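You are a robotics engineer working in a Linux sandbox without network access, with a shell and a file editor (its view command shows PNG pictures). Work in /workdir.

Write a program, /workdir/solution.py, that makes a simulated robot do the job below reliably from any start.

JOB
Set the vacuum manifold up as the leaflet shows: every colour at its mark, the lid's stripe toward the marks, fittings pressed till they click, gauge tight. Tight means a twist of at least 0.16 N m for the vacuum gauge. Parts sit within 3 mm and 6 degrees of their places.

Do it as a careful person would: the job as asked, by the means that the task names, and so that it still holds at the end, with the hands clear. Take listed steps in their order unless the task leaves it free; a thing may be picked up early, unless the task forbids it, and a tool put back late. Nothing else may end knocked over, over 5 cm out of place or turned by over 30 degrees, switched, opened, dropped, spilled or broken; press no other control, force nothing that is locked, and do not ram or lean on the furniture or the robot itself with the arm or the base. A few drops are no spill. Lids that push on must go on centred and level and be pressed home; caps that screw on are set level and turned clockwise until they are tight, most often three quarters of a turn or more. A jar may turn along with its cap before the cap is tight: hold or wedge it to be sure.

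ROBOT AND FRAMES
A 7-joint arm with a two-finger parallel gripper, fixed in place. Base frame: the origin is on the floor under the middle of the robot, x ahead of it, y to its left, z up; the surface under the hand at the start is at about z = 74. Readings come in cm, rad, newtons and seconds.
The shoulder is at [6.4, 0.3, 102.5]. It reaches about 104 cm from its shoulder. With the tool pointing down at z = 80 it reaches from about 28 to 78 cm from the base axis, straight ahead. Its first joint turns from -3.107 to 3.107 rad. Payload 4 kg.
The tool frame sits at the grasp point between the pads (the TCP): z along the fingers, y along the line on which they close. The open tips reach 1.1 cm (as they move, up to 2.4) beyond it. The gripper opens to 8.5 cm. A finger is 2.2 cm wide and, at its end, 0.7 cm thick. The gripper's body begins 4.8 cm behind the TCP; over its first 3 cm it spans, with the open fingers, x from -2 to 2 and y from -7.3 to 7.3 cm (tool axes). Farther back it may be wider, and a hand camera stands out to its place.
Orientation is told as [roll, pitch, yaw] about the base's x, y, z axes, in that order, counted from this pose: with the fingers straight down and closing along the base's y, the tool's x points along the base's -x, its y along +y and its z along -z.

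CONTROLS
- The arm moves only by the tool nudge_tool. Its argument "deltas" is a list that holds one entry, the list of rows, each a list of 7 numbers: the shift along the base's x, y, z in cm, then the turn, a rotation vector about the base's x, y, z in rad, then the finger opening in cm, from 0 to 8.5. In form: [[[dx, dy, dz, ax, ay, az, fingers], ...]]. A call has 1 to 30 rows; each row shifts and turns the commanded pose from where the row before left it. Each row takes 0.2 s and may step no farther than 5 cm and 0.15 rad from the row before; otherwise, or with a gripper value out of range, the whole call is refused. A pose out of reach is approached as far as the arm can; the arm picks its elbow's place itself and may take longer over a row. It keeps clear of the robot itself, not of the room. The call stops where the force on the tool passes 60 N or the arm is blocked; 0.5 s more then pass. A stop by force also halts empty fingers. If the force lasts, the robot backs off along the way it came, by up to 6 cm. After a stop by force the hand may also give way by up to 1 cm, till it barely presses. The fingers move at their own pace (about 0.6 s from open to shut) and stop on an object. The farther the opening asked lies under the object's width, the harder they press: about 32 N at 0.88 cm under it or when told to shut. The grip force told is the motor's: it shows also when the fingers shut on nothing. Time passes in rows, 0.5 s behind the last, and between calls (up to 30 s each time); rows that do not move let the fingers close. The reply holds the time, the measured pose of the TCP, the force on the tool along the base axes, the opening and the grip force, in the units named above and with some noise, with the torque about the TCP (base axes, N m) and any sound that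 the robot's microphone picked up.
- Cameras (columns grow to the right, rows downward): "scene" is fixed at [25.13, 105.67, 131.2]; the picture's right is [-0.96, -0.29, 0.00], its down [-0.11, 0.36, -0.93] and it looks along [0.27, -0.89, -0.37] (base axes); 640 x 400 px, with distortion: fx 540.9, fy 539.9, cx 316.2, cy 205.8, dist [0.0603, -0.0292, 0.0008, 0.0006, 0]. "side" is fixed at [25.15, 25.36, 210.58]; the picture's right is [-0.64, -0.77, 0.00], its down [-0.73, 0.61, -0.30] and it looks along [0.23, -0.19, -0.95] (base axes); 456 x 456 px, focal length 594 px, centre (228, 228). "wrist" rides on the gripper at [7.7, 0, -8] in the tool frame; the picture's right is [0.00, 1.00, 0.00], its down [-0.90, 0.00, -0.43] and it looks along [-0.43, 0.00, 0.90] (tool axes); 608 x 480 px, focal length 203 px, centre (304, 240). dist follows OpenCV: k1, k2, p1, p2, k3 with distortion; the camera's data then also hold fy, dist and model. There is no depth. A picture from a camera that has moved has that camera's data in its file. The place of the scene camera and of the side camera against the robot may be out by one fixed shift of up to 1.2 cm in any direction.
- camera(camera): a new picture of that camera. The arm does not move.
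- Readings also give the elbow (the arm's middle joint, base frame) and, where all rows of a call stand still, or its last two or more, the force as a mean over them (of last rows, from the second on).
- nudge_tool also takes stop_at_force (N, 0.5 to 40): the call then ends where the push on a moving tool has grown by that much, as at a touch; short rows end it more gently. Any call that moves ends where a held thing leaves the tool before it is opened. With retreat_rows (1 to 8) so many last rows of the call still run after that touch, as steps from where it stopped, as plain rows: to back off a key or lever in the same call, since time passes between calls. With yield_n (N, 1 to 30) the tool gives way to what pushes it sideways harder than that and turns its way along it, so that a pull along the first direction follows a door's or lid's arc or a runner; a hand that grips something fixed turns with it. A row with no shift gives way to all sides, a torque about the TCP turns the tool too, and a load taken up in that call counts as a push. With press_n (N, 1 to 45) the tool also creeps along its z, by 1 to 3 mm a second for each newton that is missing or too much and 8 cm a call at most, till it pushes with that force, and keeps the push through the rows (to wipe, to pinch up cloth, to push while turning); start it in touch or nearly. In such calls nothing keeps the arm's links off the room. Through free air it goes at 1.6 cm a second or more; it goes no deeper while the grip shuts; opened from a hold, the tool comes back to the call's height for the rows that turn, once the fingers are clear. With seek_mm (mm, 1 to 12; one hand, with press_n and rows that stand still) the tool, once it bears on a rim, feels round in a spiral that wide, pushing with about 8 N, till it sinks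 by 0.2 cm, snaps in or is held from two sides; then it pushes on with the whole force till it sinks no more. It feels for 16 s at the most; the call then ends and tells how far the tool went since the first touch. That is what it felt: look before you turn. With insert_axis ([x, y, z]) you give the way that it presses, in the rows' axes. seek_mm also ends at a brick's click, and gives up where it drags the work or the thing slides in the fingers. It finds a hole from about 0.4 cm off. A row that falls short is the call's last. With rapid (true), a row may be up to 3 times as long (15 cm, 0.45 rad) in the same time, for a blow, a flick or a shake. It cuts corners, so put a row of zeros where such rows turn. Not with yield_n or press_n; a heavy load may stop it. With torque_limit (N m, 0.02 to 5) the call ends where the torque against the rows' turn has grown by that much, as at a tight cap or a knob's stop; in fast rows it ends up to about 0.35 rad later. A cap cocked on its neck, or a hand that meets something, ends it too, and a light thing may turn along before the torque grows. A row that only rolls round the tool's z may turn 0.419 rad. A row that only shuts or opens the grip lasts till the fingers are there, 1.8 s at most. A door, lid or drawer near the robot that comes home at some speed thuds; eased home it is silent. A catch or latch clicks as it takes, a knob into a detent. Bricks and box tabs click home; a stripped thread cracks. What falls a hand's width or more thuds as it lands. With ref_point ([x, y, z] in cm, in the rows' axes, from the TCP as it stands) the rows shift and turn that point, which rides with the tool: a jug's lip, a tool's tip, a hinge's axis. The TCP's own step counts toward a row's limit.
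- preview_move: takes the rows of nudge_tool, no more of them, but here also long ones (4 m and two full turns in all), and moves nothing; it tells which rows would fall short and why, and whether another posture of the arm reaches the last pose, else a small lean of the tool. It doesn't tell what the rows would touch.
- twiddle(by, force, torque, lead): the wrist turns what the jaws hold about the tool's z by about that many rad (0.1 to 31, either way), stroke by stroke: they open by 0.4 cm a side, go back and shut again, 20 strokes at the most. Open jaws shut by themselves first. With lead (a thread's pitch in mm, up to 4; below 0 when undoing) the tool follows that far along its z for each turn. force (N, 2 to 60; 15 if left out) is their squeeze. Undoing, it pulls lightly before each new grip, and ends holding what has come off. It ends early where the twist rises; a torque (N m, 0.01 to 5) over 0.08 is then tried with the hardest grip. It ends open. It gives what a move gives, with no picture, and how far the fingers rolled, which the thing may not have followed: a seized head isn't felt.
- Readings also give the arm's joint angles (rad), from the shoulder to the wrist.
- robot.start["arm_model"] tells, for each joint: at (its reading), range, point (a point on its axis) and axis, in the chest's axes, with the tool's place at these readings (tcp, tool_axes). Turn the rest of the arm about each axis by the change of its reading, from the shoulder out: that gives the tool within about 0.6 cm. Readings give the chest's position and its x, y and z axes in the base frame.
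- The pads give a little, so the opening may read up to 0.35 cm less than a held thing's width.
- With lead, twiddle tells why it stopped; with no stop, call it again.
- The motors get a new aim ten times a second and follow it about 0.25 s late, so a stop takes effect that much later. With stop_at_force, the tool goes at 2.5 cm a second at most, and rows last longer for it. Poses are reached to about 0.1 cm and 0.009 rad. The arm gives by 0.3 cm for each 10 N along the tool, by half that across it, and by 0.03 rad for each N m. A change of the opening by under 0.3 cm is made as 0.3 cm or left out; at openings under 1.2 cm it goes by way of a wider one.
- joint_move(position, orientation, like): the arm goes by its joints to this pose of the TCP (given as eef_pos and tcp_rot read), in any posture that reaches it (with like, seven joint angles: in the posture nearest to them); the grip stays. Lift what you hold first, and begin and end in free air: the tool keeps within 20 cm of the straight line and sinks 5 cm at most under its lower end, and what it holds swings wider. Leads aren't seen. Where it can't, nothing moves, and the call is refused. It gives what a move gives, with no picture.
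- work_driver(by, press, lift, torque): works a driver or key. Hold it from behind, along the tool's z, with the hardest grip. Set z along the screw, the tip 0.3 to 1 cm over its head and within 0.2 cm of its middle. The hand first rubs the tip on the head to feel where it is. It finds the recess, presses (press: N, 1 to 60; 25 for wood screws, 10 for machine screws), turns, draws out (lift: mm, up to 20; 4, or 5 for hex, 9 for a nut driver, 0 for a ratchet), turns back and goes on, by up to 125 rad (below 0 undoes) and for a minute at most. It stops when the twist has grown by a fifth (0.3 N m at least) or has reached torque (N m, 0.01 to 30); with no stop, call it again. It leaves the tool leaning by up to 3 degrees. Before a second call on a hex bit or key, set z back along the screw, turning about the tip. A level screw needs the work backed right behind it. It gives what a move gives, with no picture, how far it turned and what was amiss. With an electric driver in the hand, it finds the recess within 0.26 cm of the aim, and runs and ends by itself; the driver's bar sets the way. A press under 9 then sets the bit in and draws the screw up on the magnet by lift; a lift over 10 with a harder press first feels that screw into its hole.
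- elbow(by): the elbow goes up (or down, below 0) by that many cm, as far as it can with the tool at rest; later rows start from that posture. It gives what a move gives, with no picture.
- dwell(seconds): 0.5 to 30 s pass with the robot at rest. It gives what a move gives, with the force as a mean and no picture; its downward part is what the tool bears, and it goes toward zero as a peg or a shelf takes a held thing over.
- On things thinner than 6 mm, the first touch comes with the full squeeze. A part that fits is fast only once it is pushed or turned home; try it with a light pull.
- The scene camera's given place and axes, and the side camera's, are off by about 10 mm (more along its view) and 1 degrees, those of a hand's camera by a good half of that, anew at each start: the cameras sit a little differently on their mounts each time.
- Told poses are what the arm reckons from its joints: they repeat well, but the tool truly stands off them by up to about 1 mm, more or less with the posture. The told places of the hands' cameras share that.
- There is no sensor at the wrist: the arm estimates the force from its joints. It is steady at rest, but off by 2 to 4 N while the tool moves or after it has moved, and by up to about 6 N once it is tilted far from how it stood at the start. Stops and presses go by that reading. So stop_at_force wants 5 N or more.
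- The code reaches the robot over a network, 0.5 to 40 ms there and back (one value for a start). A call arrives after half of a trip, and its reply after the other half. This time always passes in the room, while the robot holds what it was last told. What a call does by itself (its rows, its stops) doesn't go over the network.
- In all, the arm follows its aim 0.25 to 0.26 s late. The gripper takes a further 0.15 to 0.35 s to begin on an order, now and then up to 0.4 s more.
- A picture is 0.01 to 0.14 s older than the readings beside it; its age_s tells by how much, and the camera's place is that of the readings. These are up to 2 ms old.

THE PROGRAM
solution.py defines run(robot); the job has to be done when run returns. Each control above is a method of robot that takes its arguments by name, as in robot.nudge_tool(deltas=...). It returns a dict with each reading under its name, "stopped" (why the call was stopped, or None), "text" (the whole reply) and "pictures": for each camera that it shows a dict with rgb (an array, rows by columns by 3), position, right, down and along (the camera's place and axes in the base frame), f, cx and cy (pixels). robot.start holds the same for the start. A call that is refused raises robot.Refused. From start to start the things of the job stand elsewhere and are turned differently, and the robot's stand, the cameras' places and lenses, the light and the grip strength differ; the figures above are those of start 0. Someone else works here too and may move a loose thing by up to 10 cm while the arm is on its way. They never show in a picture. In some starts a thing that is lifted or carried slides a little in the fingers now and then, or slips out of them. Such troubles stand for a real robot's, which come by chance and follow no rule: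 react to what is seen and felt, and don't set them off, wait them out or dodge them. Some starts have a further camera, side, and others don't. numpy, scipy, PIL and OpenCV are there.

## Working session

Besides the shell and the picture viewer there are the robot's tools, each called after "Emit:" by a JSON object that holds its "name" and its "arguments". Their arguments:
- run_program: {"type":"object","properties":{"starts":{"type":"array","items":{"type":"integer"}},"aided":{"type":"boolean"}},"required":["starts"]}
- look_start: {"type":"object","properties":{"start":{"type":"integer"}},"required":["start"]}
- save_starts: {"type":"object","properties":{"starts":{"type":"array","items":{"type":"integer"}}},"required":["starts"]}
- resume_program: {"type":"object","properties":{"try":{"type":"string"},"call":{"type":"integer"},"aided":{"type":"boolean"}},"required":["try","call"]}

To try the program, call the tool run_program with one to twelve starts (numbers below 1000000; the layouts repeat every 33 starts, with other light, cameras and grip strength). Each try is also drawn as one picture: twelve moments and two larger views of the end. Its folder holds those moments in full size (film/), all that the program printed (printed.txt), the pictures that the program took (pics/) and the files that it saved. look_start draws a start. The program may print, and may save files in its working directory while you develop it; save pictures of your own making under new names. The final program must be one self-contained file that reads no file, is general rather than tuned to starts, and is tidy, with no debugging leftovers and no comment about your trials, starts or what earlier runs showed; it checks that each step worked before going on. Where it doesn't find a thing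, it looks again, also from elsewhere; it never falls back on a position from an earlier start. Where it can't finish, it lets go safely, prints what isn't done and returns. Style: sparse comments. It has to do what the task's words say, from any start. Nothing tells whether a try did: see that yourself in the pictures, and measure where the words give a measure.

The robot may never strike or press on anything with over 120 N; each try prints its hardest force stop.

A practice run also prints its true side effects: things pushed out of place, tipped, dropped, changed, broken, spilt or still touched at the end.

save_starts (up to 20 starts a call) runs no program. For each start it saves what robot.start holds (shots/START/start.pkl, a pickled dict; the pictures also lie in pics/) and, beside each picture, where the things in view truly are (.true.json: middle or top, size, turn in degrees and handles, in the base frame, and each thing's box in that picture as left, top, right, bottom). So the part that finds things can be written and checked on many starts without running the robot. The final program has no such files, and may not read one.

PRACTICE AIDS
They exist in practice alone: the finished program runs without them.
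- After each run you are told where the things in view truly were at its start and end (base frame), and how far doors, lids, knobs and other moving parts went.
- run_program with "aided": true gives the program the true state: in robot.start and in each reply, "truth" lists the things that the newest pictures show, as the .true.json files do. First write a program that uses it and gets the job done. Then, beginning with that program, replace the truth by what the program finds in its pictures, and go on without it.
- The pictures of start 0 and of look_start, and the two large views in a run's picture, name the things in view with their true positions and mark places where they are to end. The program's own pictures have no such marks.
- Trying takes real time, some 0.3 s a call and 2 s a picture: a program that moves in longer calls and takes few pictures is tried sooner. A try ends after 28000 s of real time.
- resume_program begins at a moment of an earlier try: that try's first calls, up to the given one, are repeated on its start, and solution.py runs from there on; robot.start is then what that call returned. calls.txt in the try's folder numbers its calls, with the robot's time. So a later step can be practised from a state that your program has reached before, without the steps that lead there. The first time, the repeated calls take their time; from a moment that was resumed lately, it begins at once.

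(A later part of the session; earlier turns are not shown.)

```bash
cd /workdir; cat src/a_head.py src/b_const.py src/c_vision.py
```

```text
"""Sets up the vacuum manifold: gauge, rack, tubes, lid, stopcocks and plug, filter columns."""
import re
from collections import Counter
from copy import copy
from functools import lru_cache, reduce
from itertools import combinations, islice, product

import cv2
import numpy as np
from scipy.ndimage import maximum_filter
from scipy.optimize import least_squares
from scipy.spatial import ConvexHull
from scipy.spatial.transform import Rotation

PI = np.pi
X, Y, Z = np.eye(3)
DOWN = np.diag([-1.0, 1.0, -1.0])
deg = np.radians


def unit(v):
    v = np.asarray(v, float)
    return v / np.linalg.norm(v)


def turn(w):
    return cv2.Rodrigues(np.asarray(w, float))[0]


def rotvec(R):
    return Rotation.from_matrix(R).as_rotvec()


def wrap(a):
    return (a + PI) % (2 * PI) - PI


def heading(v):
    return np.arctan2(v[1], v[0])


def level(angle):
    return np.array([np.cos(angle), np.sin(angle), 0.0])


def between(a, b):
    return np.arccos(np.clip(unit(a) @ unit(b), -1, 1))


def align(a, b):
    """The shortest rotation that takes direction a to direction b."""
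    c = np.cross(a, b)
    n = np.linalg.norm(c)
    return turn(c / n * between(a, b)) if n > 1e-9 else np.eye(3)


class Pose:
    def __init__(self, p=(0, 0, 0), R=np.eye(3)):
        self.p, self.R = np.array(p, float), np.array(R, float)

    def __call__(self, points):
        return np.asarray(points, float) @ self.R.T + self.p

    def __mul__(self, other):
        return Pose(self(other.p), self.R @ other.R)

    def __add__(self, shift):
        return Pose(self.p + shift, self.R)

    def inv(self):
        return Pose(-self.p @ self.R, self.R.T)

    def moved(self, twist):
        """Shifted by twist[:3] and turned about its origin by twist[3:], both in the outer axes."""
        return Pose(self.p + twist[:3], turn(twist[3:]) @ self.R)

    def twist_to(self, other):
        return np.r_[other.p - self.p, rotvec(other.R @ self.R.T)]

    @property
    def yaw(self):
        return heading(self.R[:, 0])


def flat(p, yaw=0.0):
    return Pose(p, turn(Z * yaw))


# ---------------------------------------------------------------- the hand (tool frame, cm)

TABLE = 74.0
GIVE = 0.2  # floors count as this much lower, so that a finger may come nearer to them than to other things


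def ring(radius, z, x=0.0, y=0.0, n=20):
    a = np.arange(n) * 2 * PI / n
    radius *= 1 + (PI / n) ** 2 / 3
    return np.c_[x + radius * np.cos(a), y + radius * np.sin(a), np.full(n, z)]


def corners(lo, hi):
    return np.unique([[x, y, z] for x in (lo[0], hi[0]) for y in (lo[1], hi[1]) for z in (lo[2], hi[2])], axis=0)


def lattice(*axes):
    return np.stack(np.meshgrid(*axes, indexing="ij"), -1)


def finger_tip(opening):
    return np.sqrt(5.749 ** 2 - (opening / 2 - 0.57) ** 2) - 3.3


def finger_solids(opening):
    """Convex pieces that cover the fingers and the palm."""
    w, tip = opening / 2, finger_tip(opening)
    half = [corners((-1.1, w, tip - 3.75), (1.1, w + 0.7, tip)),
            corners((-0.75, w + 0.7, tip - 3.75), (0.75, w + 1.33, tip - 0.55)),
            np.r_[corners((-1.4, w + 0.2, tip - 4.9), (1.4, w + 1.6, tip - 3.6)), corners((-1.4, w + 2.0, tip - 5.7), (1.4, w + 3.1, tip - 4.5))],
            np.r_[corners((-1.95, w + 0.1, tip - 5.0), (1.95, w + 1.4, tip - 3.85)), corners((-1.95, 0.7, -8.3), (1.95, 1.9, -7.2))],
            np.r_[corners((-1.2, w + 1.9, tip - 5.7), (1.2, w + 3.2, tip - 4.5)), corners((-1.2, 3.0, -9.0), (1.2, w / 2 + 5.2, -7.0))]]
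    palm = np.r_[corners((-1.9, -1.9, -4.8), (1.9, 1.9, -4.8)), corners((-3.2, -4.0, -9), (3.2, 4.0, -7.8))]
    return half + [solid * (1, -1, 1) for solid in half] + [palm]


WRIST_SOLIDS = [np.r_[ring(4.0, -8.5, n=12), ring(4.6, -15, n=12), ring(4.6, -35, n=12)],
                corners((6.0, -2.2, -11.5), (10.2, 2.2, -7.0)), corners((3, -1.5, -13), (9, 1.5, -10)),
                corners((3, -4.8, -17.5), (8.3, 4.8, -13.7)), corners((-5.7, -2, -14.2), (-3, 2, -10.8))]


def skin(solid, spacing):
    """Points spread over the surface of a convex solid."""
    points = []
    for a, b, c in solid[ConvexHull(solid).simplices]:
        n = int(max(np.linalg.norm(b - a), np.linalg.norm(c - a), np.linalg.norm(c - b)) / spacing * 2) + 1
        i, j = np.nonzero(np.add.outer(np.arange(n + 1), np.arange(n + 1)) <= n)
        points.append(a + np.outer(i / n, b - a) + np.outer(j / n, c - a))
    points = np.concatenate([solid] + points)
    return np.r_[solid, points[np.unique(np.round(points / spacing), axis=0, return_index=True)[1]]]


@lru_cache(None)
def hand_points(opening):
    """Points on the finger ends, and points on the rest of the hand."""
    solids = finger_solids(opening)
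    ends = [solids[k] for k in (0, 1, 5, 6)]
    rest = [solids[k] for k in (2, 3, 4, 7, 8, 9, 10)] + WRIST_SOLIDS
    return np.concatenate([skin(s, 0.4) for s in ends]), np.concatenate([skin(s, 1.0 if s[:, 2].min() > -12 else 1.8) for s in rest])


class Box:
    def __init__(self, pose, lo, hi):
        self.pose, self.half = pose * Pose(np.add(lo, hi) / 2), np.abs(np.subtract(hi, lo)) / 2
        reach = np.abs(self.pose.R) @ self.half
        self.lo, self.hi = self.pose.p - reach, self.pose.p + reach

    def outside(self, local):
        return np.abs(local) - self.half

    def distance(self, points):
        d = self.outside((points - self.pose.p) @ self.pose.R)
        return np.sqrt(np.maximum(d, 0) ** 2 @ np.ones(d.shape[-1])) + np.minimum(reduce(np.maximum, d.T).T, 0)

    def hides(self, points, eye):
        o = (eye - self.pose.p) @ self.pose.R
        d = (points - eye) @ self.pose.R + 1e-9
        a, b = (-self.half - o) / d, (self.half - o) / d
        near, far = reduce(np.maximum, np.minimum(a, b).T).T, reduce(np.minimum, np.maximum(a, b).T).T
        return (near < far) & (near < 0.985) & (far > 0)


class Rod(Box):
    def __init__(self, pose, z0, z1, radius):
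        super().__init__(pose, (-radius, -radius, z0), (radius, radius, z1))

    def outside(self, local):
        return np.stack([np.hypot(local[..., 0], local[..., 1]), np.abs(local[..., 2])], -1) - self.half[1:]


class Obstacles:
    def __init__(self, solids, floor=TABLE - GIVE):
        self.solids, self.floor = solids, floor
        self.lo, self.hi = (np.reshape([getattr(s, end) for s in solids], (-1, 3)) for end in ("lo", "hi"))

    def gap(self, points, cap=1.5):
        """How far the points keep from the table and the solids, up to the cap."""
        gap = min(cap, points[:, 2].min() - self.floor)
        for k in np.nonzero(((self.lo < points.max(0) + cap) & (self.hi > points.min(0) - cap)).all(1))[0]:
            near = points[points[:, 2] < self.hi[k, 2] + cap]
            near = near[((near > self.lo[k] - cap) & (near < self.hi[k] + cap)).all(1)]
            if len(near):
                gap = min(gap, self.solids[k].distance(near).min())
        return gap

    def hand_gap(self, pose, opening, cap=1.5):
        ends, rest = hand_points(round(opening, 1))
        return min(self.gap(pose(ends), cap), self.gap(pose(rest), cap + 0.25) - 0.25)


# ---------------------------------------------------------------- pictures and model fitting

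TABLE_RGB = np.array([0.62, 0.68, 0.66], np.float32)
HUES = {"red": (5, 13), "orange": (24, 11), "brass": (40, 16), "yellow": (51, 15), "green": (128, 24), "blue": (217, 17), "purple": (282, 30)}
MOUNT = Pose((7.7, 0, -8), Rotation.from_matrix([[0, -0.9029, -0.4299], [1, 0, 0], [0, -0.4299, 0.9029]]).as_matrix())


def ramp(x, lo, hi):
    return np.clip((x - lo) / (hi - lo), 0, 1)


class Lens:
    """What is learnt about the wrist camera: where it sits on the tool, how its told place differs from the arm's, and the table's colour."""

    def __init__(self):
        self.mount, self.table, self.gain, self.offsets = MOUNT, None, 1.0, []

    def learn_colour(self, view, raw):
        x, y = np.meshgrid(np.arange(45.0, 85), np.arange(-50.0, 60))
        uv, depth = view.project(np.c_[x.ravel(), y.ravel(), np.full(x.size, TABLE)])
        c = look_up(raw, uv[(depth > 0) & view.open_at(uv)])
        c = c[c.mean(1) > 0.4 * np.percentile(c.mean(1), 90)]
        c = c[c[:, 2] / c[:, 0] > np.median(c[:, 2] / c[:, 0])]
        chroma = c / c[:, 1:2]
        centre = np.median(chroma, 0)
        for _ in range(5):
            centre = np.median(chroma[np.abs(chroma - centre).max(1) < 0.04], 0)
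        self.table = centre.astype(np.float32)

    def balance(self, raw):
        rgb = raw * (TABLE_RGB / TABLE_RGB[1] / self.table)
        c = cv2.resize(rgb, None, fx=0.25, fy=0.25, interpolation=cv2.INTER_AREA).reshape(-1, 3)
        c = c[c[:, 1] > 0.3]
        table = np.abs(c / c[:, 1:2] - TABLE_RGB / TABLE_RGB[1]).max(1) < 0.03
        if table.sum() > 300:
            self.gain = float(TABLE_RGB[1] / np.median(c[table, 1]))
        return rgb * self.gain


def look_up(image, uv):
    grid = np.asarray(uv, np.float32).reshape(-1, 2)
    n = len(grid)
    grid = grid[None] if 0 < n < 30000 else np.concatenate([grid, np.zeros((1024 - n % 1024, 2), np.float32)]).reshape(-1, 1024, 2)
    out = cv2.remap(image, grid, None, cv2.INTER_LINEAR, borderMode=cv2.BORDER_REPLICATE)
    return out.reshape(-1, *image.shape[2:])[:n].reshape(np.shape(uv)[:-1] + image.shape[2:])


class View:
    def __init__(self, picture, opening, lens):
        told = Pose(picture["position"], Rotation.from_matrix(np.c_[picture["right"], picture["down"], picture["along"]]).as_matrix())
        self.tool, self.lens, self.opening = told * MOUNT.inv(), lens, opening
        self.f, self.centre = picture["f"], np.array([picture["cx"], picture["cy"]]) - 0.5
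        self.rgb, self.maps, self.placed = np.asarray(picture["rgb"], np.float32) / 255, {}, (None, None, None)
        self.draw_gripper()
        if lens.table is None:
            lens.learn_colour(self, self.rgb)
        self.rgb = cv2.GaussianBlur(lens.balance(self.rgb), (0, 0), 0.6)

    @property
    def eye(self):
        if self.placed[:2] != (self.tool, self.lens.mount):
            self.placed = self.tool, self.lens.mount, self.tool * self.lens.mount
        return self.placed[2]

    def project(self, points, eye=None):
        eye = eye or self.eye
        q = (np.asarray(points, float) - eye.p) @ eye.R
        return q[..., :2] / np.maximum(q[..., 2:], 0.2) * self.f + self.centre, q[..., 2]

    def rays(self, uv):
        uv = np.asarray(uv, float)
        return np.concatenate([(uv - self.centre) / self.f, np.ones(uv.shape[:-1] + (1,))], -1) @ self.eye.R.T

    def on_plane(self, uv, z):
        ray, o = self.rays(uv), self.eye.p
        return o + ray * (z - o[2]) / np.minimum(ray[..., 2:], -0.02)

    def draw_gripper(self):
        mask = np.ones(self.rgb.shape[:2], np.uint8)
        for solid in finger_solids(self.opening):
            uv = self.project(self.tool(solid))[0]
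            cv2.fillConvexPoly(mask, cv2.convexHull(np.clip(uv, -3000, 3000).astype(np.int32)), 0)
        mask = cv2.erode(mask, np.ones((5, 5), np.uint8))
        mask[:3], mask[-3:], mask[:, :3], mask[:, -3:] = 0, 0, 0, 0
        self.free = mask

    def open_at(self, uv):
        return look_up(self.free, uv) > 0

    def sees(self, points, blockers=()):
        uv, depth = self.project(points)
        ok = (depth > 1) & self.open_at(uv)
        for box in blockers:
            ok &= ~box.hides(points, self.eye.p)
        return ok

    def match(self, kind, uv):
        return look_up(self.share(kind), uv) * np.float32(1 / 255)

    def share(self, kind):
        """How well each pixel matches a kind of surface, from 0 to 255."""
        if kind not in self.maps:
            h, s, v = cv2.split(cv2.cvtColor(self.rgb, cv2.COLOR_RGB2HSV))
            if kind in HUES:
                hue, width = HUES[kind]
                off = np.abs((h - hue + 180) % 360 - 180)
                floor = {"yellow": 0.33, "orange": 0.33, "brass": 0.42, "purple": 0.12}.get(kind, 0.24)
                m = ramp(off, width + 5, width - 3) * ramp(s, floor, floor + 0.2) * ramp(v, 0.08, 0.16)
            elif kind == "pale":
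                warm = ramp((self.rgb[..., 0] - self.rgb[..., 2]) / (v + 0.05), -0.01, 0.05)
                m = np.maximum(warm * ramp(v, 0.46, 0.6), ramp(v, 0.73, 0.79)) * ramp(s, 0.42, 0.3)
            elif kind == "table":
                off = self.rgb / (self.rgb[..., 1:2] + 0.01) - TABLE_RGB / TABLE_RGB[1]
                m = ramp(np.abs(off).max(2), 0.11, 0.06) * ramp(off[..., 0] - off[..., 2], 0.13, 0.08) * ramp(v, 0.3, 0.4) * ramp(v, 0.86, 0.8)
            elif kind == "grey":
                m = ramp(v, 0.24, 0.3) * ramp(v, 0.6, 0.53) * ramp(s, 0.18, 0.12) * (1 - self.share("table") / 255)
            elif kind == "dark":
                m = ramp(v, 0.34, 0.22) * ramp(s * v, 0.14, 0.08)
            else:
                m = np.ones_like(v)
            self.maps[kind] = (m * 255).astype(np.uint8)
        return self.maps[kind]


class Shape:
    """A convex piece of a model: a solid, or a patch on one that shows from the side its normal points to."""

    def __init__(self, points, kind, normal=None, on=None, weight=1.0):
        self.points, self.kind, self.normal, self.on, self.weight = np.array(points, float), kind, normal, on, weight
        self.centre = self.points.mean(0)


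def drum(kind, z0, z1, r0, r1=None, x=0.0, **more):
    return Shape(np.r_[ring(r0, z0, x), ring(r1 or r0, z1, x)], kind, **more)


def outline(model, pose, view, spacing=2.0, blockers=()):
    """Points on the visible edges of a model, with their picture normals and the shape each belongs to."""
    eye = view.eye
    local = pose.inv()(eye.p)
    drawn = []
    for k, shape in enumerate(model):
        if shape.normal is not None and unit(local - shape.centre) @ shape.normal < 0.12:
            continue
        uv, depth = view.project(pose(shape.points), eye)
        if depth.min() < 1:
            continue
        order = cv2.convexHull(uv.astype(np.float32), returnPoints=False).ravel()
        if len(order) < 3:
            continue
        a = uv[order]
        side = np.roll(a, -1, 0) - a
        length = np.linalg.norm(side, axis=1) + 1e-9
        normal = np.c_[side[:, 1], -side[:, 0]] / length[:, None]
        base = shape if shape.on is None else model[shape.on]
        far = np.linalg.norm(base.centre - local) - (shape.on is not None) * 1e-3 * (k + 1)
        drawn.append((far, k, order, a, normal, length, depth[order]))
    out = []
    for far, k, order, a, normal, length, depth in drawn:
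        shape = model[k]
        if shape.weight == 0:
            continue
        ends = np.cumsum(length)
        n = int(np.clip(ends[-1] / spacing, 8, 140))
        s = (np.arange(n) + 0.5) * ends[-1] / n
        i = np.searchsorted(ends, s)
        j = (i + 1) % len(a)
        t = 1 - (ends[i] - s) / length[i]
        uv = a[i] + (a[j] - a[i]) * t[:, None]
        t = (t * depth[i] / (t * depth[i] + (1 - t) * depth[j]))[:, None]
        points = shape.points[order[i]] * (1 - t) + shape.points[order[j]] * t
        keep = np.ones(n, bool)
        for far2, k2, _, a2, normal2, _, _ in drawn:
            if k2 != k and (far2 < far or model[k2].kind == shape.kind):
                if model[k2].on == k or shape.on == k2:
                    continue
                reach = ((uv + 0.5 * normal[i]) @ normal2.T - (a2 * normal2).sum(1)).max(1)
                keep &= reach > (1.0 if far2 < far else 0.0)
        out.append((points[keep], uv[keep], normal[i][keep], np.full(keep.sum(), k)))
    if not out:
        return np.zeros((0, 3)), np.zeros((0, 2)), np.zeros((0, 2)), np.zeros(0, int)
    out = [np.concatenate(column) for column in zip(*out)]
    keep = view.sees(pose(out[0]), blockers)
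    return tuple(column[keep] for column in out)


def find_edges(model, view, uv, normal, owner, reach):
    """For each outline point, the offset along its normal to the best edge, and that edge's strength."""
    steps = np.arange(-reach - 2, reach + 2.01, 0.5)
    line = uv[:, None] + steps[None, :, None] * normal[:, None]
    rgb = look_up(view.rgb, line)
    slope = rgb[:, 2:] - rgb[:, :-2]
    size = np.linalg.norm(slope, axis=2) / (0.25 + (rgb[:, 2:] + rgb[:, :-2]).mean(2) / 2)
    size = size[:, 3:-3]
    rise = (rgb[:, 8:] - rgb[:, :-8]).mean(2)
    match = np.ones_like(size)
    kinds = np.array([shape.kind for shape in model])[owner]
    for kind in set(kinds):
        rows = kinds == kind
        if kind in ("darker", "lighter"):
            match[rows] = rise[rows] * (1 if kind == "darker" else -1) > 0
        elif kind != "any":
            share = view.match(kind, line[rows])
            inner, outer = share[:, :-8], share[:, 8:]
            match[rows] = inner * (1 - outer * (1.0 if kind in HUES else 0.6))
            if kind == "dark":
                match[rows] *= rise[rows] > 0
            elif kind == "pale":
                match[rows] = 0.35 + 0.65 * match[rows]
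    steps = steps[4:-4]
    peak = np.zeros(size.shape, bool)
    peak[:, 1:-1] = (size[:, 1:-1] >= size[:, :-2]) & (size[:, 1:-1] > size[:, 2:])
    strength = np.tanh(size / 0.12) * match * peak
    best = np.argmax((strength + 0.1 * size * (strength > 0.2)) * np.exp(-0.5 * (steps / reach) ** 2), 1).clip(1, len(steps) - 2)
    rows = np.arange(len(uv))
    a, b, c = size[rows, best - 1], size[rows, best], size[rows, best + 1]
    return steps[best] + 0.5 * np.clip(0.5 * (a - c) / np.minimum(a - 2 * b + c, -1e-6), -1, 1), strength[rows, best]


class Fit:
    """A model's pose, the share of its outline that lies on picture edges, and how much outline was seen."""

    def __init__(self, pose, score, count, x=np.zeros(7)):
        self.pose, self.score, self.edges, self.count, self.x = pose, score, score, count, x


def fit(model, place, sigma, views, reaches=(4, 3, 2, 1.5), blockers=(), spacing=2.0, play=1e-3):
    """Fits the parameters x of place(x) -> Pose, each held near 0 by its sigma, to the edges in the views.
    Each picture may be shifted by about `play` pixels, as the cameras' places are not exact."""
    n, sigma = len(sigma), np.r_[sigma, np.full(2 * len(views), play)]
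    x = np.zeros(len(sigma))
    weights = np.array([shape.weight for shape in model])
    for reach in reaches:
        pose = place(x[:n])
        shifted = [place(x[:n] + d * 1e-4) for d in np.eye(n)]
        J, offset, strength, weight = [], [], [], []
        for k, view in enumerate(views):
            points, uv, normal, owner = outline(model, pose, view, spacing, blockers)
            if not len(uv):
                continue
            own = slice(n + 2 * k, n + 2 * k + 2)
            o, s = find_edges(model, view, uv + x[own], normal, owner, reach)
            base = view.project(pose(points))[0]
            rows = np.zeros((len(uv), len(x)))
            rows[:, :n], rows[:, own] = np.stack([((view.project(q(points))[0] - base) * normal).sum(1) * 1e4 for q in shifted], 1), normal
            J.append(rows), offset.append(o), strength.append(s), weight.append(weights[owner])
        if not J:
            return Fit(pose, 0.0, 0)
        J, offset, strength, weight = (np.concatenate(c) for c in (J, offset, strength, weight))
        step = np.zeros(len(x))
        for scale in (reach, reach / 2, reach / 3):
            w = weight * strength / (1 + ((offset - J @ step) / scale) ** 2) ** 2 * 0.5
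            H = J.T @ (J * w[:, None]) + np.diag(sigma ** -2)
            step = np.linalg.solve(H, J.T @ (w * offset) - x / sigma ** 2)
        x = x + step
    near = np.exp(-0.5 * ((offset - J @ step) / 0.8) ** 2)
    return Fit(place(x[:n]), float((weight * strength * near).sum() / weight.sum()), len(offset), x)


def fit_flat(model, pose, views, shift=1.0, rise=0.01, spin=0.1, **more):
    return fit(model, pose.moved, [shift, shift, rise, 1e-4, 1e-4, spin], views, **more)


def fit_free(model, pose, views, pivot, shift=0.6, tilt=0.3, spin=0.3, **more):
    """Fits all six freedoms, in the model's own axes and about its point `pivot`."""
    before, after = pose * Pose(pivot), Pose(-np.asarray(pivot, float))
    return fit(model, lambda x: before * Pose(x[:3], turn(x[3:])) * after, [shift] * 3 + [tilt, tilt, spin], views, **more)
```

```bash
cd /workdir; cat src/d_models.py src/e_arm.py
```

```text
# ---------------------------------------------------------------- the things (cm; round parts: origin at the tip, z to the top)

ORDER = ["red", "yellow", "green", "dark", "blue", "purple"]
COLOURS = [c for c in ORDER if c != "dark"]
PLACES = (np.arange(6) - 2.5) * 3.3
MARK_Y, MARK_Z, RIM_Z, GAUGE_PORT = -4.5, 0.82, 10.2, np.array([16.0, 0.0, 7.1])
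LIP, LID_TOP, PORT_TOP, LUER = 0.6, 1.87, 2.67, 0.78
TANK_FLOOR, RACK_TOP, TAB_TOP, TRAY_TOP = 1.35, 2.6, 7.88, 1.05
SIGHT_ANGLES = np.linspace(0, PI, 37)


def patch(x, y, z, half_x, half_y, kind, **more):
    return Shape(corners((x - half_x, y - half_y, z), (x + half_x, y + half_y, z)), kind, normal=Z, **more)


def hole(radius, x, y, z, on):
    return Shape(ring(radius, z, x, y), "darker", normal=Z, on=on)


def grid(x0, x1, y0, y1):
    return np.array([(x, y) for x in np.arange(x0, x1 + 0.01, 0.5) for y in np.arange(y0, y1 + 0.01, 0.5)])


def border(x0, x1, y0, y1):
    return np.r_[grid(x0, x0, y0, y1), grid(x1, x1, y0, y1), grid(x0, x1, y0, y0), grid(x0, x1, y1, y1)]


def samples(colour, *drums, ends=()):
    """Points on and beside drums (kind, z0, z1, radius), x toward the eye, with the surface that is wanted (+) or not wanted (-) there.
    Each has a weight for every angle between the axis and the eye."""
    rows = [(kind, sign, point, face) for kind, sign, radius, z, face in ends for point in ring(radius, z, n=6)]
    for kind, z0, z1, r in drums:
        for z in np.linspace(z0 + 0.2, z1 - 0.2, 3 if r > 0.3 else 1):
            own = 1.0 if kind == colour else 0.6
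            for side in (-1, 1) if kind != "any" else ():
                rows += [(kind, own, (0.8 * r, side * 0.6 * r, z), 0), (kind, -own * 0.7, (0, side * (r + 0.3), z), 0)]
            rows += [(colour, -1.0, (r, 0, z), 0)] * (kind != colour)
    rows += [(colour, -1.0, (0, 0, z), 0) for z in (drums[0][1] - 0.5, drums[-1][2] + 0.5)]
    kinds, signs, points, faces = (np.array(column) for column in zip(*rows))
    sin, cos = np.sin(SIGHT_ANGLES), np.cos(SIGHT_ANGLES)
    weights = np.c_[np.hypot(sin, 0.1), ramp(cos, 0.1, 0.5), ramp(-cos, 0.1, 0.5)][:, faces] * np.abs(signs)
    x, y, z = np.moveaxis(points + np.arange(0.15, 8, 0.1)[:, None, None, None] * np.c_[sin, 0 * sin, cos][:, None], -1, 0)
    for _, z0, z1, r in drums:
        weights *= ~((z > z0) & (z < z1) & (np.hypot(x, y) < 0.97 * r)).any(0)
    return [(kind, signs[kinds == kind] > 0, points[kinds == kind], weights[:, kinds == kind]) for kind in np.unique(kinds)]


MARKS = [patch(x, MARK_Y, MARK_Z, 1.04, 0.74, c) for x, c in zip(PLACES, ORDER)]
BAR_HOLES = (np.arange(5) - 2) * 4.2
BARS = [(0.0, 1.2, 2.27), (8.0, 1.55, 4.45), (16.0, 1.55, 3.95)]
HOLDERS = [(-8.5, 6.0, 1.27, 2.25, 0.27), (-8.2, -3.0, 2.06, 2.46, 0.5)]


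class Grip:
    """A way to take a thing: the tool's pose in the thing's frame, the width between the pads, how deep they reach, and a cost."""

    def __init__(self, end, along, closing, width, contact, cost, rough=False):
        self.pose = Pose(end - finger_tip(width) * along, np.c_[np.cross(closing, along), closing, along])
        self.width, self.contact, self.cost, self.rough = width, contact, cost, rough


def round_grips(thing, lows, high, frame=Pose()):
    """Grips whose pads touch a round thing's sides from the height `low` upward."""
    up = (thing.pose * frame).R[2]
    standing = abs(up[2]) > 0.9
    rolls = [(a, 0) for a in range(0, 360, 15)] if standing else [(np.degrees(heading(up)) + a, abs(a) / 30) for a in (0, -15, 15, -30, 30)]
    grips = []
    for (roll, roll_cost), slant, (rank, low) in product(rolls, deg([0.01, 8, 16, 25, 35, 45, 53, 60, 68, 78, 89]), enumerate(lows)):
        out, sin, cos = level(deg(roll)), np.sin(slant), np.cos(slant)
        along, across = -cos * Z - sin * out, sin * Z - cos * out
        if along @ up > -0.35:
            continue
        best = max(0.8, (1.1 + min(high - low, 1.5) / 2 * sin) * cos)
        for depth in [best] + [d for d in (thing.radius - 0.13, thing.radius - 0.26) if d < best and not standing]:
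            corner = low + min(depth * sin / cos, (2.2 - depth * cos) / sin)
            touch = min(corner + depth * cos / sin, high) - low
            cost = roll_cost + 0.15 * rank + 2 * max(0, 0.5 - depth) + max(0, 1 - touch) + slant + 0.5 * max(0, 0.6 + along @ up)
            for side in (1, -1) if touch > 0.72 else ():
                end = corner * Z - depth * out - 1.1 * across
                closing = frame.R @ np.cross(along, across) * side
                grips.append(Grip(frame(end), frame.R @ along, closing, thing.width, touch if standing else depth, cost + 0.5 * sin * (side < 0)))
    ledges = thing.ledges()

    def clear(grip):
        x, y, z = grip.pose.inv()(ledges).T
        return not np.any((abs(x) < 1.12) & (abs(y) > grip.width / 2 + 0.05) & (z < finger_tip(grip.width) + 0.02))

    return [grip for grip in grips if clear(grip)]


def rough_grips(thing):
    """Grips from above that straddle a lying thing in any direction; it may turn as the fingers shut."""
    body, grips = thing.body, []
    core = thing.pose(np.outer(np.linspace(0, thing.length, 21), Z))
    long = thing.length > 2 * thing.radius + 3
    anchors = core[[10, 6, 14, 17]] if long else [thing.pose(Z * (thing.length / 2 + 0.25))]
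    for spin, lean, (rank, anchor), aside in product(deg(np.arange(0, 360, 7.5)), deg([0, 7, 14]), enumerate(anchors), (0, -0.4, 0.4, -0.75, 0.75)):
        frame = Pose(anchor, aimed(heading(thing.pose.R[:, 2]) + spin, lean, heading(anchor - SHOULDER))) * Pose(aside * X)
        (x, y, _), (core_x, _, core_z) = frame.inv()(body).T, frame.inv()(core).T
        askew, within = abs(np.sin(2 * spin)), abs(core_x) < 1.0
        if long and not (within.all() or abs(np.sin(spin)) < 0.45 and abs(aside) < 0.1) or rank and within.all():
            continue
        lo, hi = y[abs(x) < 1.25].min(), y[abs(x) < 1.25].max()
        for depth in (thing.radius - 0.13, 0.35):
            end = frame((0, (lo + hi) / 2, core_z[within].max() + min(depth, 0.8)))
            cost = 2.5 + askew + abs(aside) + 2 * lean + 0.2 * rank + 2 * max(0, 0.5 - depth)
            grips.append(Grip(thing.pose.inv()(end), *(frame.R.T @ thing.pose.R)[[2, 1]], hi - lo, 0.8, cost, rough=True))
    return grips


def flat_grips(normal, width, top, points, own=()):
    """Grips on two flat faces, with the pads' ends a little below the points."""
    grips = []
    for point, lean, side in product(points, deg(np.arange(-63, 64, 7)), (1, -1)):
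        along = turn(normal * lean) @ -Z
        end = np.array(point) + along * (1.1 - 1.1 * abs(np.sin(lean))) / np.cos(lean)
        grips.append(Grip(end, along, normal * side, width, top - point[2] + 1.1, abs(lean) + 0.15 * abs(point[0]) + 0.2 * (point[2] - points[0][2])))
    return [grip for grip in grips if not own or Obstacles(own, -99).hand_gap(grip.pose, width + 1) > 0.3]


class Thing:
    """Something on the table: its picture model, its solid body, and how it can rest."""

    length, radius, pivot, keys = 0.0, 0.0, (0, 0, 0), ()
    colour, spin, least, sure, pitches, facing = None, 1e-4, 0.33, 0.2, (90, 0, -20, 20), 180

    def __init__(self, name):
        self.name, self.pose, self.merit, self.seat, self.fast, self.done = name, None, 0.0, None, False, False

    def rides_on(self, other):
        return self is other or self.done and self.seat.parent.rides_on(other)

    def stays(self, pose):
        return bool(self.pose) and np.linalg.norm(pose(self.pivot) - self.centre) < 1

    def solids(self, pose):
        return [Rod(pose, 0, 0.8, 0.2), Rod(pose, 0.8, self.length, self.radius)]

    def opaque(self, pose):
        return self.solids(pose)

    @lru_cache(None)
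    def hull(self):
        return np.concatenate([skin(shape.points, 1.0) for shape in self.model if shape.normal is None])

    def ledges(self):
        """Points that stand out from the grip zone and must stay out from between the pads."""
        return np.zeros((0, 3))

    def grips(self):
        """Ways to take a round thing across its axis, with the hand toward its top."""
        return round_grips(self, self.lows, self.high)

    def top_grips(self):
        return [grip for grip in self.grips() if grip.pose.R[2, 2] < -0.999]

    def spare_grips(self):
        """Further ways to take it, good enough to lay it elsewhere."""
        lows = [self.length - self.high + 0.2] + list(np.arange(self.length - self.high + 1, self.length - 2.5, 1.2))
        over = Pose((0, 0, self.length), DOWN)
        rough = rough_grips(self) if abs(self.pose.R[2, 2]) < 0.8 else []
        return round_grips(self, lows, self.length - 0.9, over) + self.grips() + [grip for grip in rough if grip.width < OPEN - 0.3]

    @property
    def body(self):
        return self.pose(self.hull())

    @property
    def centre(self):
        return self.pose(self.pivot)

    @property
    def upright(self):
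        return self.pose.R[2, 2] > 0.93


class Stopcock(Thing):
    length, radius, pivot, spin = 3.2, 0.61, (0, 0, 1.55), 0.3
    width, lows, high = 1.15, (2.32,), 3.2
    least, sure, pitches = 0.45, 0.35, (90, -90, 0, -30, 30, 62)
    slots = [(BARS[0][0], y, 1.5) for y in BAR_HOLES]

    def __init__(self, colour):
        super().__init__(colour + " stopcock")
        self.colour, self.keys = colour, [(colour, self.pivot)]
        self.model = [drum("pale", 0, 0.8, 0.2), drum(colour, 0.8, 2.25, 0.61), drum("pale", 2.25, 3.2, 0.575),
                      Shape(corners((0.5, -0.1, 0.92), (1.17, 0.1, 2.25)), colour), hole(0.23, 0, 0, 3.2, on=2)]
        self.samples = samples(colour, ("pale", 0.2, 0.8, 0.2), (colour, 0.8, 2.25, 0.6), ("pale", 2.25, 3.2, 0.57),
                               ends=[("pale", 0.25, 0.42, 3.2, 1), ("pale", -0.15, 0.03, 3.2, 1)])

    def solids(self, pose):
        return super().solids(pose) + [Box(pose, (0, -0.1, 0.9), (1.2, 0.1, 2.25))]

    def ledges(self):
        return lattice([0.8, 1.17], [0], [0.95, 1.4, 1.85, 2.25]).reshape(-1, 3)


class Column(Thing):
    length, radius, pivot, least = 7.0, 0.76, (0, 0, 4.5), 0.42
    width, lows, high = 1.5, (3.4, 4.2, 2.6, 4.9, 1.8), 6.8
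    slots = [(BARS[1][0], y, 1.4) for y in BAR_HOLES]

    def __init__(self, colour):
        super().__init__(colour + " column")
        self.colour, self.keys = colour, [(colour, (0, 0, 5.6))]
        tip = Shape(np.r_[ring(0.09, 0.02), ring(0.18, 0.18), ring(0.19, 0.8)], "pale")
        self.model = [tip, drum("pale", 0.8, 1.24, 0.32, 0.73), drum("pale", 1.24, 4.3, 0.74), drum(colour, 4.3, 6.5, 0.755), drum(colour, 6.78, 7.0, 0.95),
                      Shape(ring(0.7, 7.0), "lighter", normal=Z, on=4)]
        self.samples = samples(colour, ("pale", 0.2, 0.8, 0.2), ("pale", 1.2, 3.2, 0.74), ("any", 3.2, 4.3, 0.74), (colour, 4.4, 6.9, 0.75),
                               ends=[(colour, 0.5, 0.8, 7.0, 1)])

    def solids(self, pose):
        return super().solids(pose) + [Rod(pose, 6.75, 7.0, 0.95)]

    def ledges(self):
        return ring(0.95, 6.8)

    def top_grips(self):
        return [Grip(5.4 * Z, -Z, level(a), 1.9, 1.5, 0.0) for a in deg(np.arange(0, 360, 15))]

    def grips(self):
        return self.top_grips() if self.upright else super().grips()


class Tube(Thing):
    length, radius, pivot, least = 7.6, 0.78, (0, 0, 5.5), 0.28
    width, lows, high = 1.56, (5.7, 6.45, 4.7), 7.6
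    slots = [(BARS[2][0], y, 1.4) for y in BAR_HOLES]

    def __init__(self, colour):
        super().__init__(colour + " tube")
        self.colour, self.keys = colour, [(colour, (0, 0, 6.2))]
        self.model = [drum("any", 0.3, 5.08, 0.77, weight=0.3), drum(colour, 5.08, 7.37, 0.78), drum("any", 7.37, 7.6, 0.77, weight=0.5)]
        self.samples = samples(colour, ("any", 2.5, 4.7, 0.77), (colour, 5.08, 7.37, 0.78))

    def solids(self, pose):
        return [Rod(pose, 0, self.length, self.radius)]


class Plug(Thing):
    length, radius, pivot, colour, least = 2.4, 0.6, (0, 0, 1.6), "dark", 0.45
    width, lows, high = 1.2, (1.35, 1.6), 2.4
    slots = [(*HOLDERS[0][:2], 1.45)]
    keys, pitches, samples = [("dark", pivot)], Stopcock.pitches, samples("dark", ("dark", 0.2, 0.8, 0.2), ("dark", 0.8, 2.4, 0.6))
    model = [drum("dark", 0, 0.8, 0.2), drum("dark", 0.8, 2.4, 0.6)]


class Gauge(Thing):
    length, radius, pivot, least = 3.9, 2.05, (0, 0, 2.85), 0.42
    width, lows, high = 4.15, (2.0, 2.6), 3.9
    slots = [(*HOLDERS[1][:2], 1.3)]
    keys, pitches = [("pale", (0, 0, 3.9)), ("brass", (0, 0, 0.9)), ("dark", pivot)], (90, -90, -65, -40, 0, 42)
    model = [drum("dark", 1.8, 3.9, 2.02), Shape(ring(1.84, 3.9), "lighter", normal=Z, on=0), drum("brass", 0, 1.8, 0.39, 0.5, weight=0.7)]
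    samples = samples("dark", ("dark", 1.8, 3.9, 2.02), ends=[("pale", 2, 1.3, 3.9, 1), ("pale", -1.5, 2.2, 3.8, 1), ("dark", 1, 1.5, 1.8, 2), ("brass", 1, 0.2, 0.3, 2)])

    def solids(self, pose):
        return [Rod(pose, 0, 1.8, 0.45), Rod(pose, 1.8, self.length, self.radius)]


class Rack(Thing):
    pivot, spin, least = (0, 0, 1.5), 0.2, 0.25
    model = [Shape(corners((-10.48, -2.22, 0), (10.48, 2.22, RACK_TOP)), "dark", weight=0.5),
             Shape(corners((-0.27, -1.16, RACK_TOP), (0.27, 1.16, TAB_TOP)), "darker", on=0, weight=0.5)] + [hole(0.87, x, 0, RACK_TOP, on=0) for x in PLACES]
    probes = [("dark", 3.3, 0.5, grid(-10, 10, -1.5, 1.5)), ("dark", 3.3, 0.7, np.c_[PLACES, np.zeros(6)]), ("dark", 3.3, -1, border(-12.5, 12.5, -4.5, 4.5)),
              ("pale", 3.3, -1, grid(-10, 10, -1.5, 1.5)), ("table", 3.3, -1, grid(-10, 10, -1.5, 1.5))]
    floor = 0.7

    def solids(self, pose):
        return [Box(pose, (-10.52, -2.25, 0), (10.52, 2.25, RACK_TOP)), Box(pose, (-0.3, -1.16, 0), (0.3, 1.16, TAB_TOP))]

    def grips(self):
        return flat_grips(X, 0.65, TAB_TOP, [(0, 0, TAB_TOP - depth) for depth in (1.5, 0.55)])

    def spare_grips(self):
        return self.grips() + flat_grips(Y, 4.5, RACK_TOP, [(x, 0, 1.55) for x in (-8, -5.5, -3, 3, 5.5, 8)], self.solids(Pose())[1:])


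class Lid(Thing):
    pivot, spin, least, sure = (0, 0, LID_TOP), 0.1, 0.5, 0.33
    model = [patch(0, 0, LID_TOP, 11.1, 2.88, "pale"), patch(0, -2.195, LID_TOP, 9.88, 0.275, "orange", on=0)] + [hole(0.22, x, 0, PORT_TOP, on=0) for x in PLACES]
    probes = [("orange", 2.9, 2, grid(-9.5, 9.5, -2.2, -2.2)), ("pale", 2.9, 1, grid(-10.5, 10.5, -1, 2)), ("pale", 2.9, -1, border(-12.5, 12.5, -4.5, 4.5))]
    floor = TRAY_TOP

    def hull(self):
        return skin(corners((-11.2, -2.9, 0), (11.2, 2.9, PORT_TOP)), 1.0)

    def solids(self, pose):
        return [Box(pose, (-11.2, -2.9, 0), (11.2, 2.9, LID_TOP))] + [Rod(pose * Pose((x, 0, 0)), 0, PORT_TOP, 0.6) for x in PLACES]

    def grips(self):
        return flat_grips(Y, 5.8, LID_TOP, [(x, 0, 1.85) for x in (0, -2.5, 2.5, -5, 5)])

    spare_grips = grips


class PartsTray(Thing):
    model = [Shape(corners((-4.95, -11.5, 0), (20, 11.5, 1.0)), "darker")] + [patch(x, 0, z, w, 10.56, "lighter", on=0) for x, w, z in BARS]
    model += [hole(r, x, y, z, on=0) for (x, w, z), r in zip(BARS, (0.23, 0.8)) for y in BAR_HOLES]
    probes = [("pale", z, 0.7, grid(x - 1, x + 1, -10, 10)) for x, w, z in BARS]
    probes += [("grey", 1, 0.4, grid(x - 1, x + 1, -10, 10)) for x in (-3, 4, 12)] + [("table", 0.5, 1, border(-6.5, 21.5, -13, 13))]
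    floor = 0.0

    def solids(self, pose):
        return [Box(pose, (-5, -11.5, 0), (20, 11.5, TRAY_TOP - GIVE))] + self.opaque(pose)

    def opaque(self, pose):
        return [Box(pose, (x - w, -10.6, 0), (x + w, 10.6, z)) for x, w, z in BARS]


class LidTray(Thing):
    model = [Shape(corners((-13.52, -12.52, 0), (13.52, 12.52, 1.0)), "darker")]
    model += [s for x, y, w, z, r in HOLDERS for s in (patch(x, y, z, w, w, "lighter", on=0), hole(r, x, y, z, on=0))]
    probes = [("grey", 1, 1, border(-12.5, 12.5, -11.5, 11.5)), ("table", 0.5, 1, border(-15, 15, -14, 14)),
              ("table", 0.5, -3, grid(-13, 13, -12, 12))]
    probes += [("pale", z, 0.2, grid(x - w + 0.3, x + w - 0.3, y - w + 0.3, y + w - 0.3)) for x, y, w, z, r in HOLDERS]
    floor = 0.0

    def solids(self, pose):
        return [Box(pose, (-13.55, -12.55, 0), (13.55, 12.55, TRAY_TOP - GIVE))] + self.opaque(pose)

    def opaque(self, pose):
        return [Box(pose, (x - w, y - w, 0), (x + w, y + w, z)) for x, y, w, z, r in HOLDERS]


class Leaflet(Thing):
    model, floor, facing = None, 0.0, 45
    probes = [("pale", 0.5, 1, grid(0.5, 8, -20, 20)), ("table", 0, 1, grid(-3, -0.5, -22, 22)), ("table", 0, -1, grid(0.5, 8, -20, 20)),
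              ("table", 0, 0.3, np.r_[grid(0, 1.5, -25, -22), grid(0, 1.5, 22, 25)])]

    def solids(self, pose):
        return [Box(pose * Pose(R=turn(Y * deg(22))), (-0.5, -23, -1), (14, 23, 32))]


class Tank(Thing):
    model = [patch(3.185, -0.325, 0.8, 15.385, 5.385, "lighter", weight=0.2), patch(16.0, 0, 5.9, 1.95, 1.95, "dark"), hole(0.44, *GAUGE_PORT, on=1)]
    model += [Shape(mark.points, mark.kind, Z, on=0) for mark in MARKS]

    def solids(self, pose):
        walls = [Box(pose, (-11.2, s * 2.4, 0), (11.2, s * 2.9, RIM_Z)) for s in (-1, 1)]
        walls += [Box(pose, (s * 10.7, -2.9, 0), (s * 11.2, 2.9, RIM_Z)) for s in (-1, 1)]
        return walls + self.opaque(pose) + [Box(pose, (11.2, -2, 0), (18, 5, 5.9))]

    def opaque(self, pose):
        return [Box(pose, (14, -2, 0), (18, 2, 5.9)), Box(pose, (15.1, -0.9, 0), (16.9, 0.9, 7.1)), Box(pose, (-12.5, -5.9, 0), (18.6, 5.2, MARK_Z))]


# ---------------------------------------------------------------- the arm

SHOULDER = np.array([6.0, 0.0, 102.49])
UPPER, FORE, HAND = 42.08, 31.44, 30.95
Q_HIGH = np.array([3.054, 2.199, 3.054, 2.53, 3.054, 2.042, 3.054])
Q_LOW = np.array([-3.054, -2.199, -3.054, 0.035, -3.054, -2.042, -3.054])
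OPEN, REACH = 8.5, 88.0


def axis_turns(angles, i, j):
    M = np.tile(np.eye(3), (len(angles), 1, 1))
    M[:, i, i], M[:, j, j], M[:, j, i], M[:, i, j] = np.cos(angles), np.cos(angles), np.sin(angles), -np.sin(angles)
    return M


def wrist(pose):
    return pose.p - HAND * pose.R[:, 2] - SHOULDER


def postures(pose, swivel=np.linspace(-0.9, 0.9, 19)):
    """Joint angles that reach a tool pose, for each elbow swivel and both wrist branches."""
    d = np.linalg.norm(wrist(pose))
    if not 25 < d < UPPER + FORE - 0.6:
        return np.zeros((0, 7)), np.zeros(0)
    u = wrist(pose) / d
    along = (UPPER ** 2 - FORE ** 2 + d * d) / (2 * d)
    up = unit(Z - u[2] * u)
    elbow = along * u + np.sqrt(UPPER ** 2 - along ** 2) * (np.outer(np.cos(swivel), up) + np.outer(np.sin(swivel), np.cross(u, up)))
    q1, q2 = np.arctan2(elbow[:, 1], elbow[:, 0]), np.arccos(elbow[:, 2] / UPPER)
    A = axis_turns(q1, 0, 1) @ axis_turns(q2, 2, 0)
    fore = np.einsum("nji,nj->ni", A, (d * u - elbow) / FORE)
    q3, q4 = np.arctan2(-fore[:, 1], fore[:, 0]), np.arccos(np.clip(fore[:, 2], -1, 1))
    M = (A @ axis_turns(-q3, 0, 1) @ axis_turns(q4, 2, 0)).transpose(0, 2, 1) @ (pose.R * [-1, -1, 1])
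    q5, q6, q7 = -np.arctan2(M[:, 1, 2], M[:, 0, 2]), np.arccos(np.clip(M[:, 2, 2], -1, 1)), -np.arctan2(M[:, 2, 1], -M[:, 2, 0])
    return np.r_[np.c_[q1, q2, q3, q4, q5, q6, q7], np.c_[q1, q2, q3, q4, wrap(q5 + PI), -q6, wrap(q7 + PI)]], np.r_[swivel, swivel]


def room(q):
    return np.minimum(q - Q_LOW, Q_HIGH - q).min(-1)


def forward(q):
    """The tool's pose and the Jacobian at these joint angles."""
    R, p, axes, points = np.eye(3), SHOULDER, [], []
    for axis, length, angle in zip((Z, Y, -Z, Y, -Z, Y, -Z), (0, 0, UPPER, 0, FORE, 0, HAND), q):
        axes.append(R @ axis), points.append(p)
        R = R @ turn(axis * angle)
        p = p + length * R[:, 2]
    return Pose(p, R * [-1, -1, 1]), np.r_[np.cross(axes, p - np.array(points)).T / 30, np.transpose(axes)]


def sample(poses, step=2.5, swing=0.13):
    out = []
    for a, b in zip(poses, poses[1:]):
        twist = a.twist_to(b)
        n = int(max(np.linalg.norm(twist[:3]) / step, np.linalg.norm(twist[3:]) / swing)) + 1
        out += [a.moved(twist * (k + 1) / n) for k in range(n)]
    return out


def track(q, poses):
    """The joint angles that the arm ends with after following the poses, or None if it cannot follow them."""
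    least = min(0.06, room(q) - 0.02)
    for goal in sample([forward(q)[0], *poses]) + [poses[-1]]:
        pose, J = forward(q)
        step = J.T @ np.linalg.solve(J @ J.T + 1e-6 * np.eye(6), pose.twist_to(goal) / (30, 30, 30, 1, 1, 1))
        q = q + step
        if room(q) < least or q[3] < 0.2 or np.abs(step).max() > 0.45:
            return None
    return q


def aimed(spin=0.0, lean=0.0, toward=0.0):
    """Fingers down with the camera toward the heading `spin`, then leant so that they point toward the heading `toward`."""
    return turn(level(toward - PI / 2) * lean) @ turn(Z * (spin + PI)) @ DOWN


class Arm:
    """The robot's moves. `pose` is the measured pose of the tool and `aim` the commanded one."""

    def __init__(self, robot):
        self.robot, self.grip, self.clicked = robot, OPEN, False
        self.read(robot.start)

    def read(self, reply, aim=None):
        self.reply, self.stopped = reply, reply["stopped"]
        self.pose = Pose(reply["eef_pos"], Rotation.from_euler("xyz", reply["tcp_rot"]).as_matrix() @ DOWN)
        self.q, self.opening, self.force = np.array(reply["joint angles"]), reply["opening"], np.array(reply["force"])
        for sound in re.findall("snap|click|pop", str(reply.get("heard"))):
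            self.clicked = sound != "pop"
        log("  HEARD", reply["heard"]) if "heard" in reply else 0  #DBG
        self.aim = self.pose if aim is None or self.stopped else aim
        return not self.stopped

    def send(self, poses, **options):
        for i in range(0, len(poses), 30):
            part = poses[i:i + 30]
            rows = [[*map(float, a.twist_to(b)), self.grip] for a, b in zip([self.aim] + part, part)]
            if not self.read(self.robot.nudge_tool(deltas=[rows], **options), None if "press_n" in options else part[-1]):
                return False
        return True

    def move(self, *poses, step=4.0, swing=0.14, grip=None, **options):
        if grip is not None:
            self.grip = float(np.clip(grip, 0, OPEN))
        rows = []
        for before, a, b in zip((self.aim, self.aim) + poses, (self.aim,) + poses, poses):
            corner = (a.p - before.p) @ (b.p - a.p) < 0.9 * np.linalg.norm(a.p - before.p) * np.linalg.norm(b.p - a.p)
            rows += rows[-1:] * int(corner) + sample([a, b], step, swing)
        return self.send(rows, **options)

    def stay(self, rows=1, grip=None, **options):
        if grip is not None:
            self.grip = float(np.clip(grip, 0, OPEN))
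        return self.send([self.aim] * rows, **options)

    def exact(self, goal):
        """The pose to command so that the measured one becomes the goal."""
        return goal.moved(self.pose.twist_to(self.aim))

    def jump(self, pose, q):
        angles = Rotation.from_matrix(pose.R @ DOWN).as_euler("xyz")
        try:
            return self.read(self.robot.joint_move(position=pose.p.tolist(), orientation=angles.tolist(), like=q.tolist()), pose)
        except self.robot.Refused:
            return False


def reachable(pose):
    q = postures(pose, np.array([-0.5, 0, 0.5]))[0]
    return len(q) > 0 and room(q).max() > 0.12


def drawn_in(pose):
    """The pose, shifted toward the base as far as it takes to be well in reach."""
    x, y, z = wrist(pose)
    return pose + np.array([x, y, 0]) * min(0, np.sqrt(max(71.5 ** 2 - z * z, 0)) / np.hypot(x, y) - 1)


def routes(start, goal, gap):
    """Ways from one pose to another along which gap(pose) stays safe, the shortest first."""
    tight = [(end.p, gap(end) - 0.1) for end in (start, goal)]

    def safe(pose):
        return gap(pose) > min([1.2] + [least + 0.25 * max(0, np.linalg.norm((pose.p - p)[:2]) - 1) for p, least in tight])

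    w = rotvec(goal.R @ start.R.T)
    turns = [[start.R, goal.R]]
    if np.linalg.norm(w) > 0.5:
        spin = 2 * np.arctan2(w[2] * np.tan(np.linalg.norm(w) / 2), np.linalg.norm(w))
        lean = rotvec(turn(-Z * spin) @ goal.R @ start.R.T)
        for whole in (spin, spin - 2 * PI * np.sign(spin)):
            turns.append([turn(Z * whole * t) @ turn(lean * t) @ start.R for t in np.linspace(0, 1, 7)])
        upright = [align(end.R[:, 2], -Z) @ end.R for end in (start, goal)]
        spin = rotvec(upright[1] @ upright[0].T)[2]
        for whole in (spin, spin - 2 * PI * np.sign(spin)):
            turns.append([start.R] + [turn(Z * whole * t) @ upright[0] for t in np.linspace(0, 1, 4)] + [goal.R])
    for rotations in turns:
        ways = []
        for rise in (None, 0, 3, 6, 10, 15):
            ends = [start.p, goal.p] if rise is None else [np.r_[e.p[:2], max(start.p[2], goal.p[2]) + rise] for e in (start, goal)]
            way = [Pose(ends[0] + (ends[1] - ends[0]) * k / (len(rotations) - 1), R) for k, R in enumerate(rotations)]
            ways.append([drawn_in(pose) for pose in way if min(np.abs(end.twist_to(pose)).max() for end in (start, goal)) > 1e-6] + [goal])
        yield (way for way in ways if all(map(safe, sample([start, *way], 2.0))))


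def plans(q, start, goal, gap, then=()):
    """Clear ways that the arm can follow, each with the joint angles at its end and after the poses `then`."""
    ends = []
    for ways in routes(start, goal, gap):
        for way in islice(ways, 1):
            end = track(q, way)
            if end is not None and then:
                end = track(end, list(then))
            if end is not None and all(np.abs(end - other).max() > 0.5 for other in ends):
                ends.append(end)
                yield way, end
```

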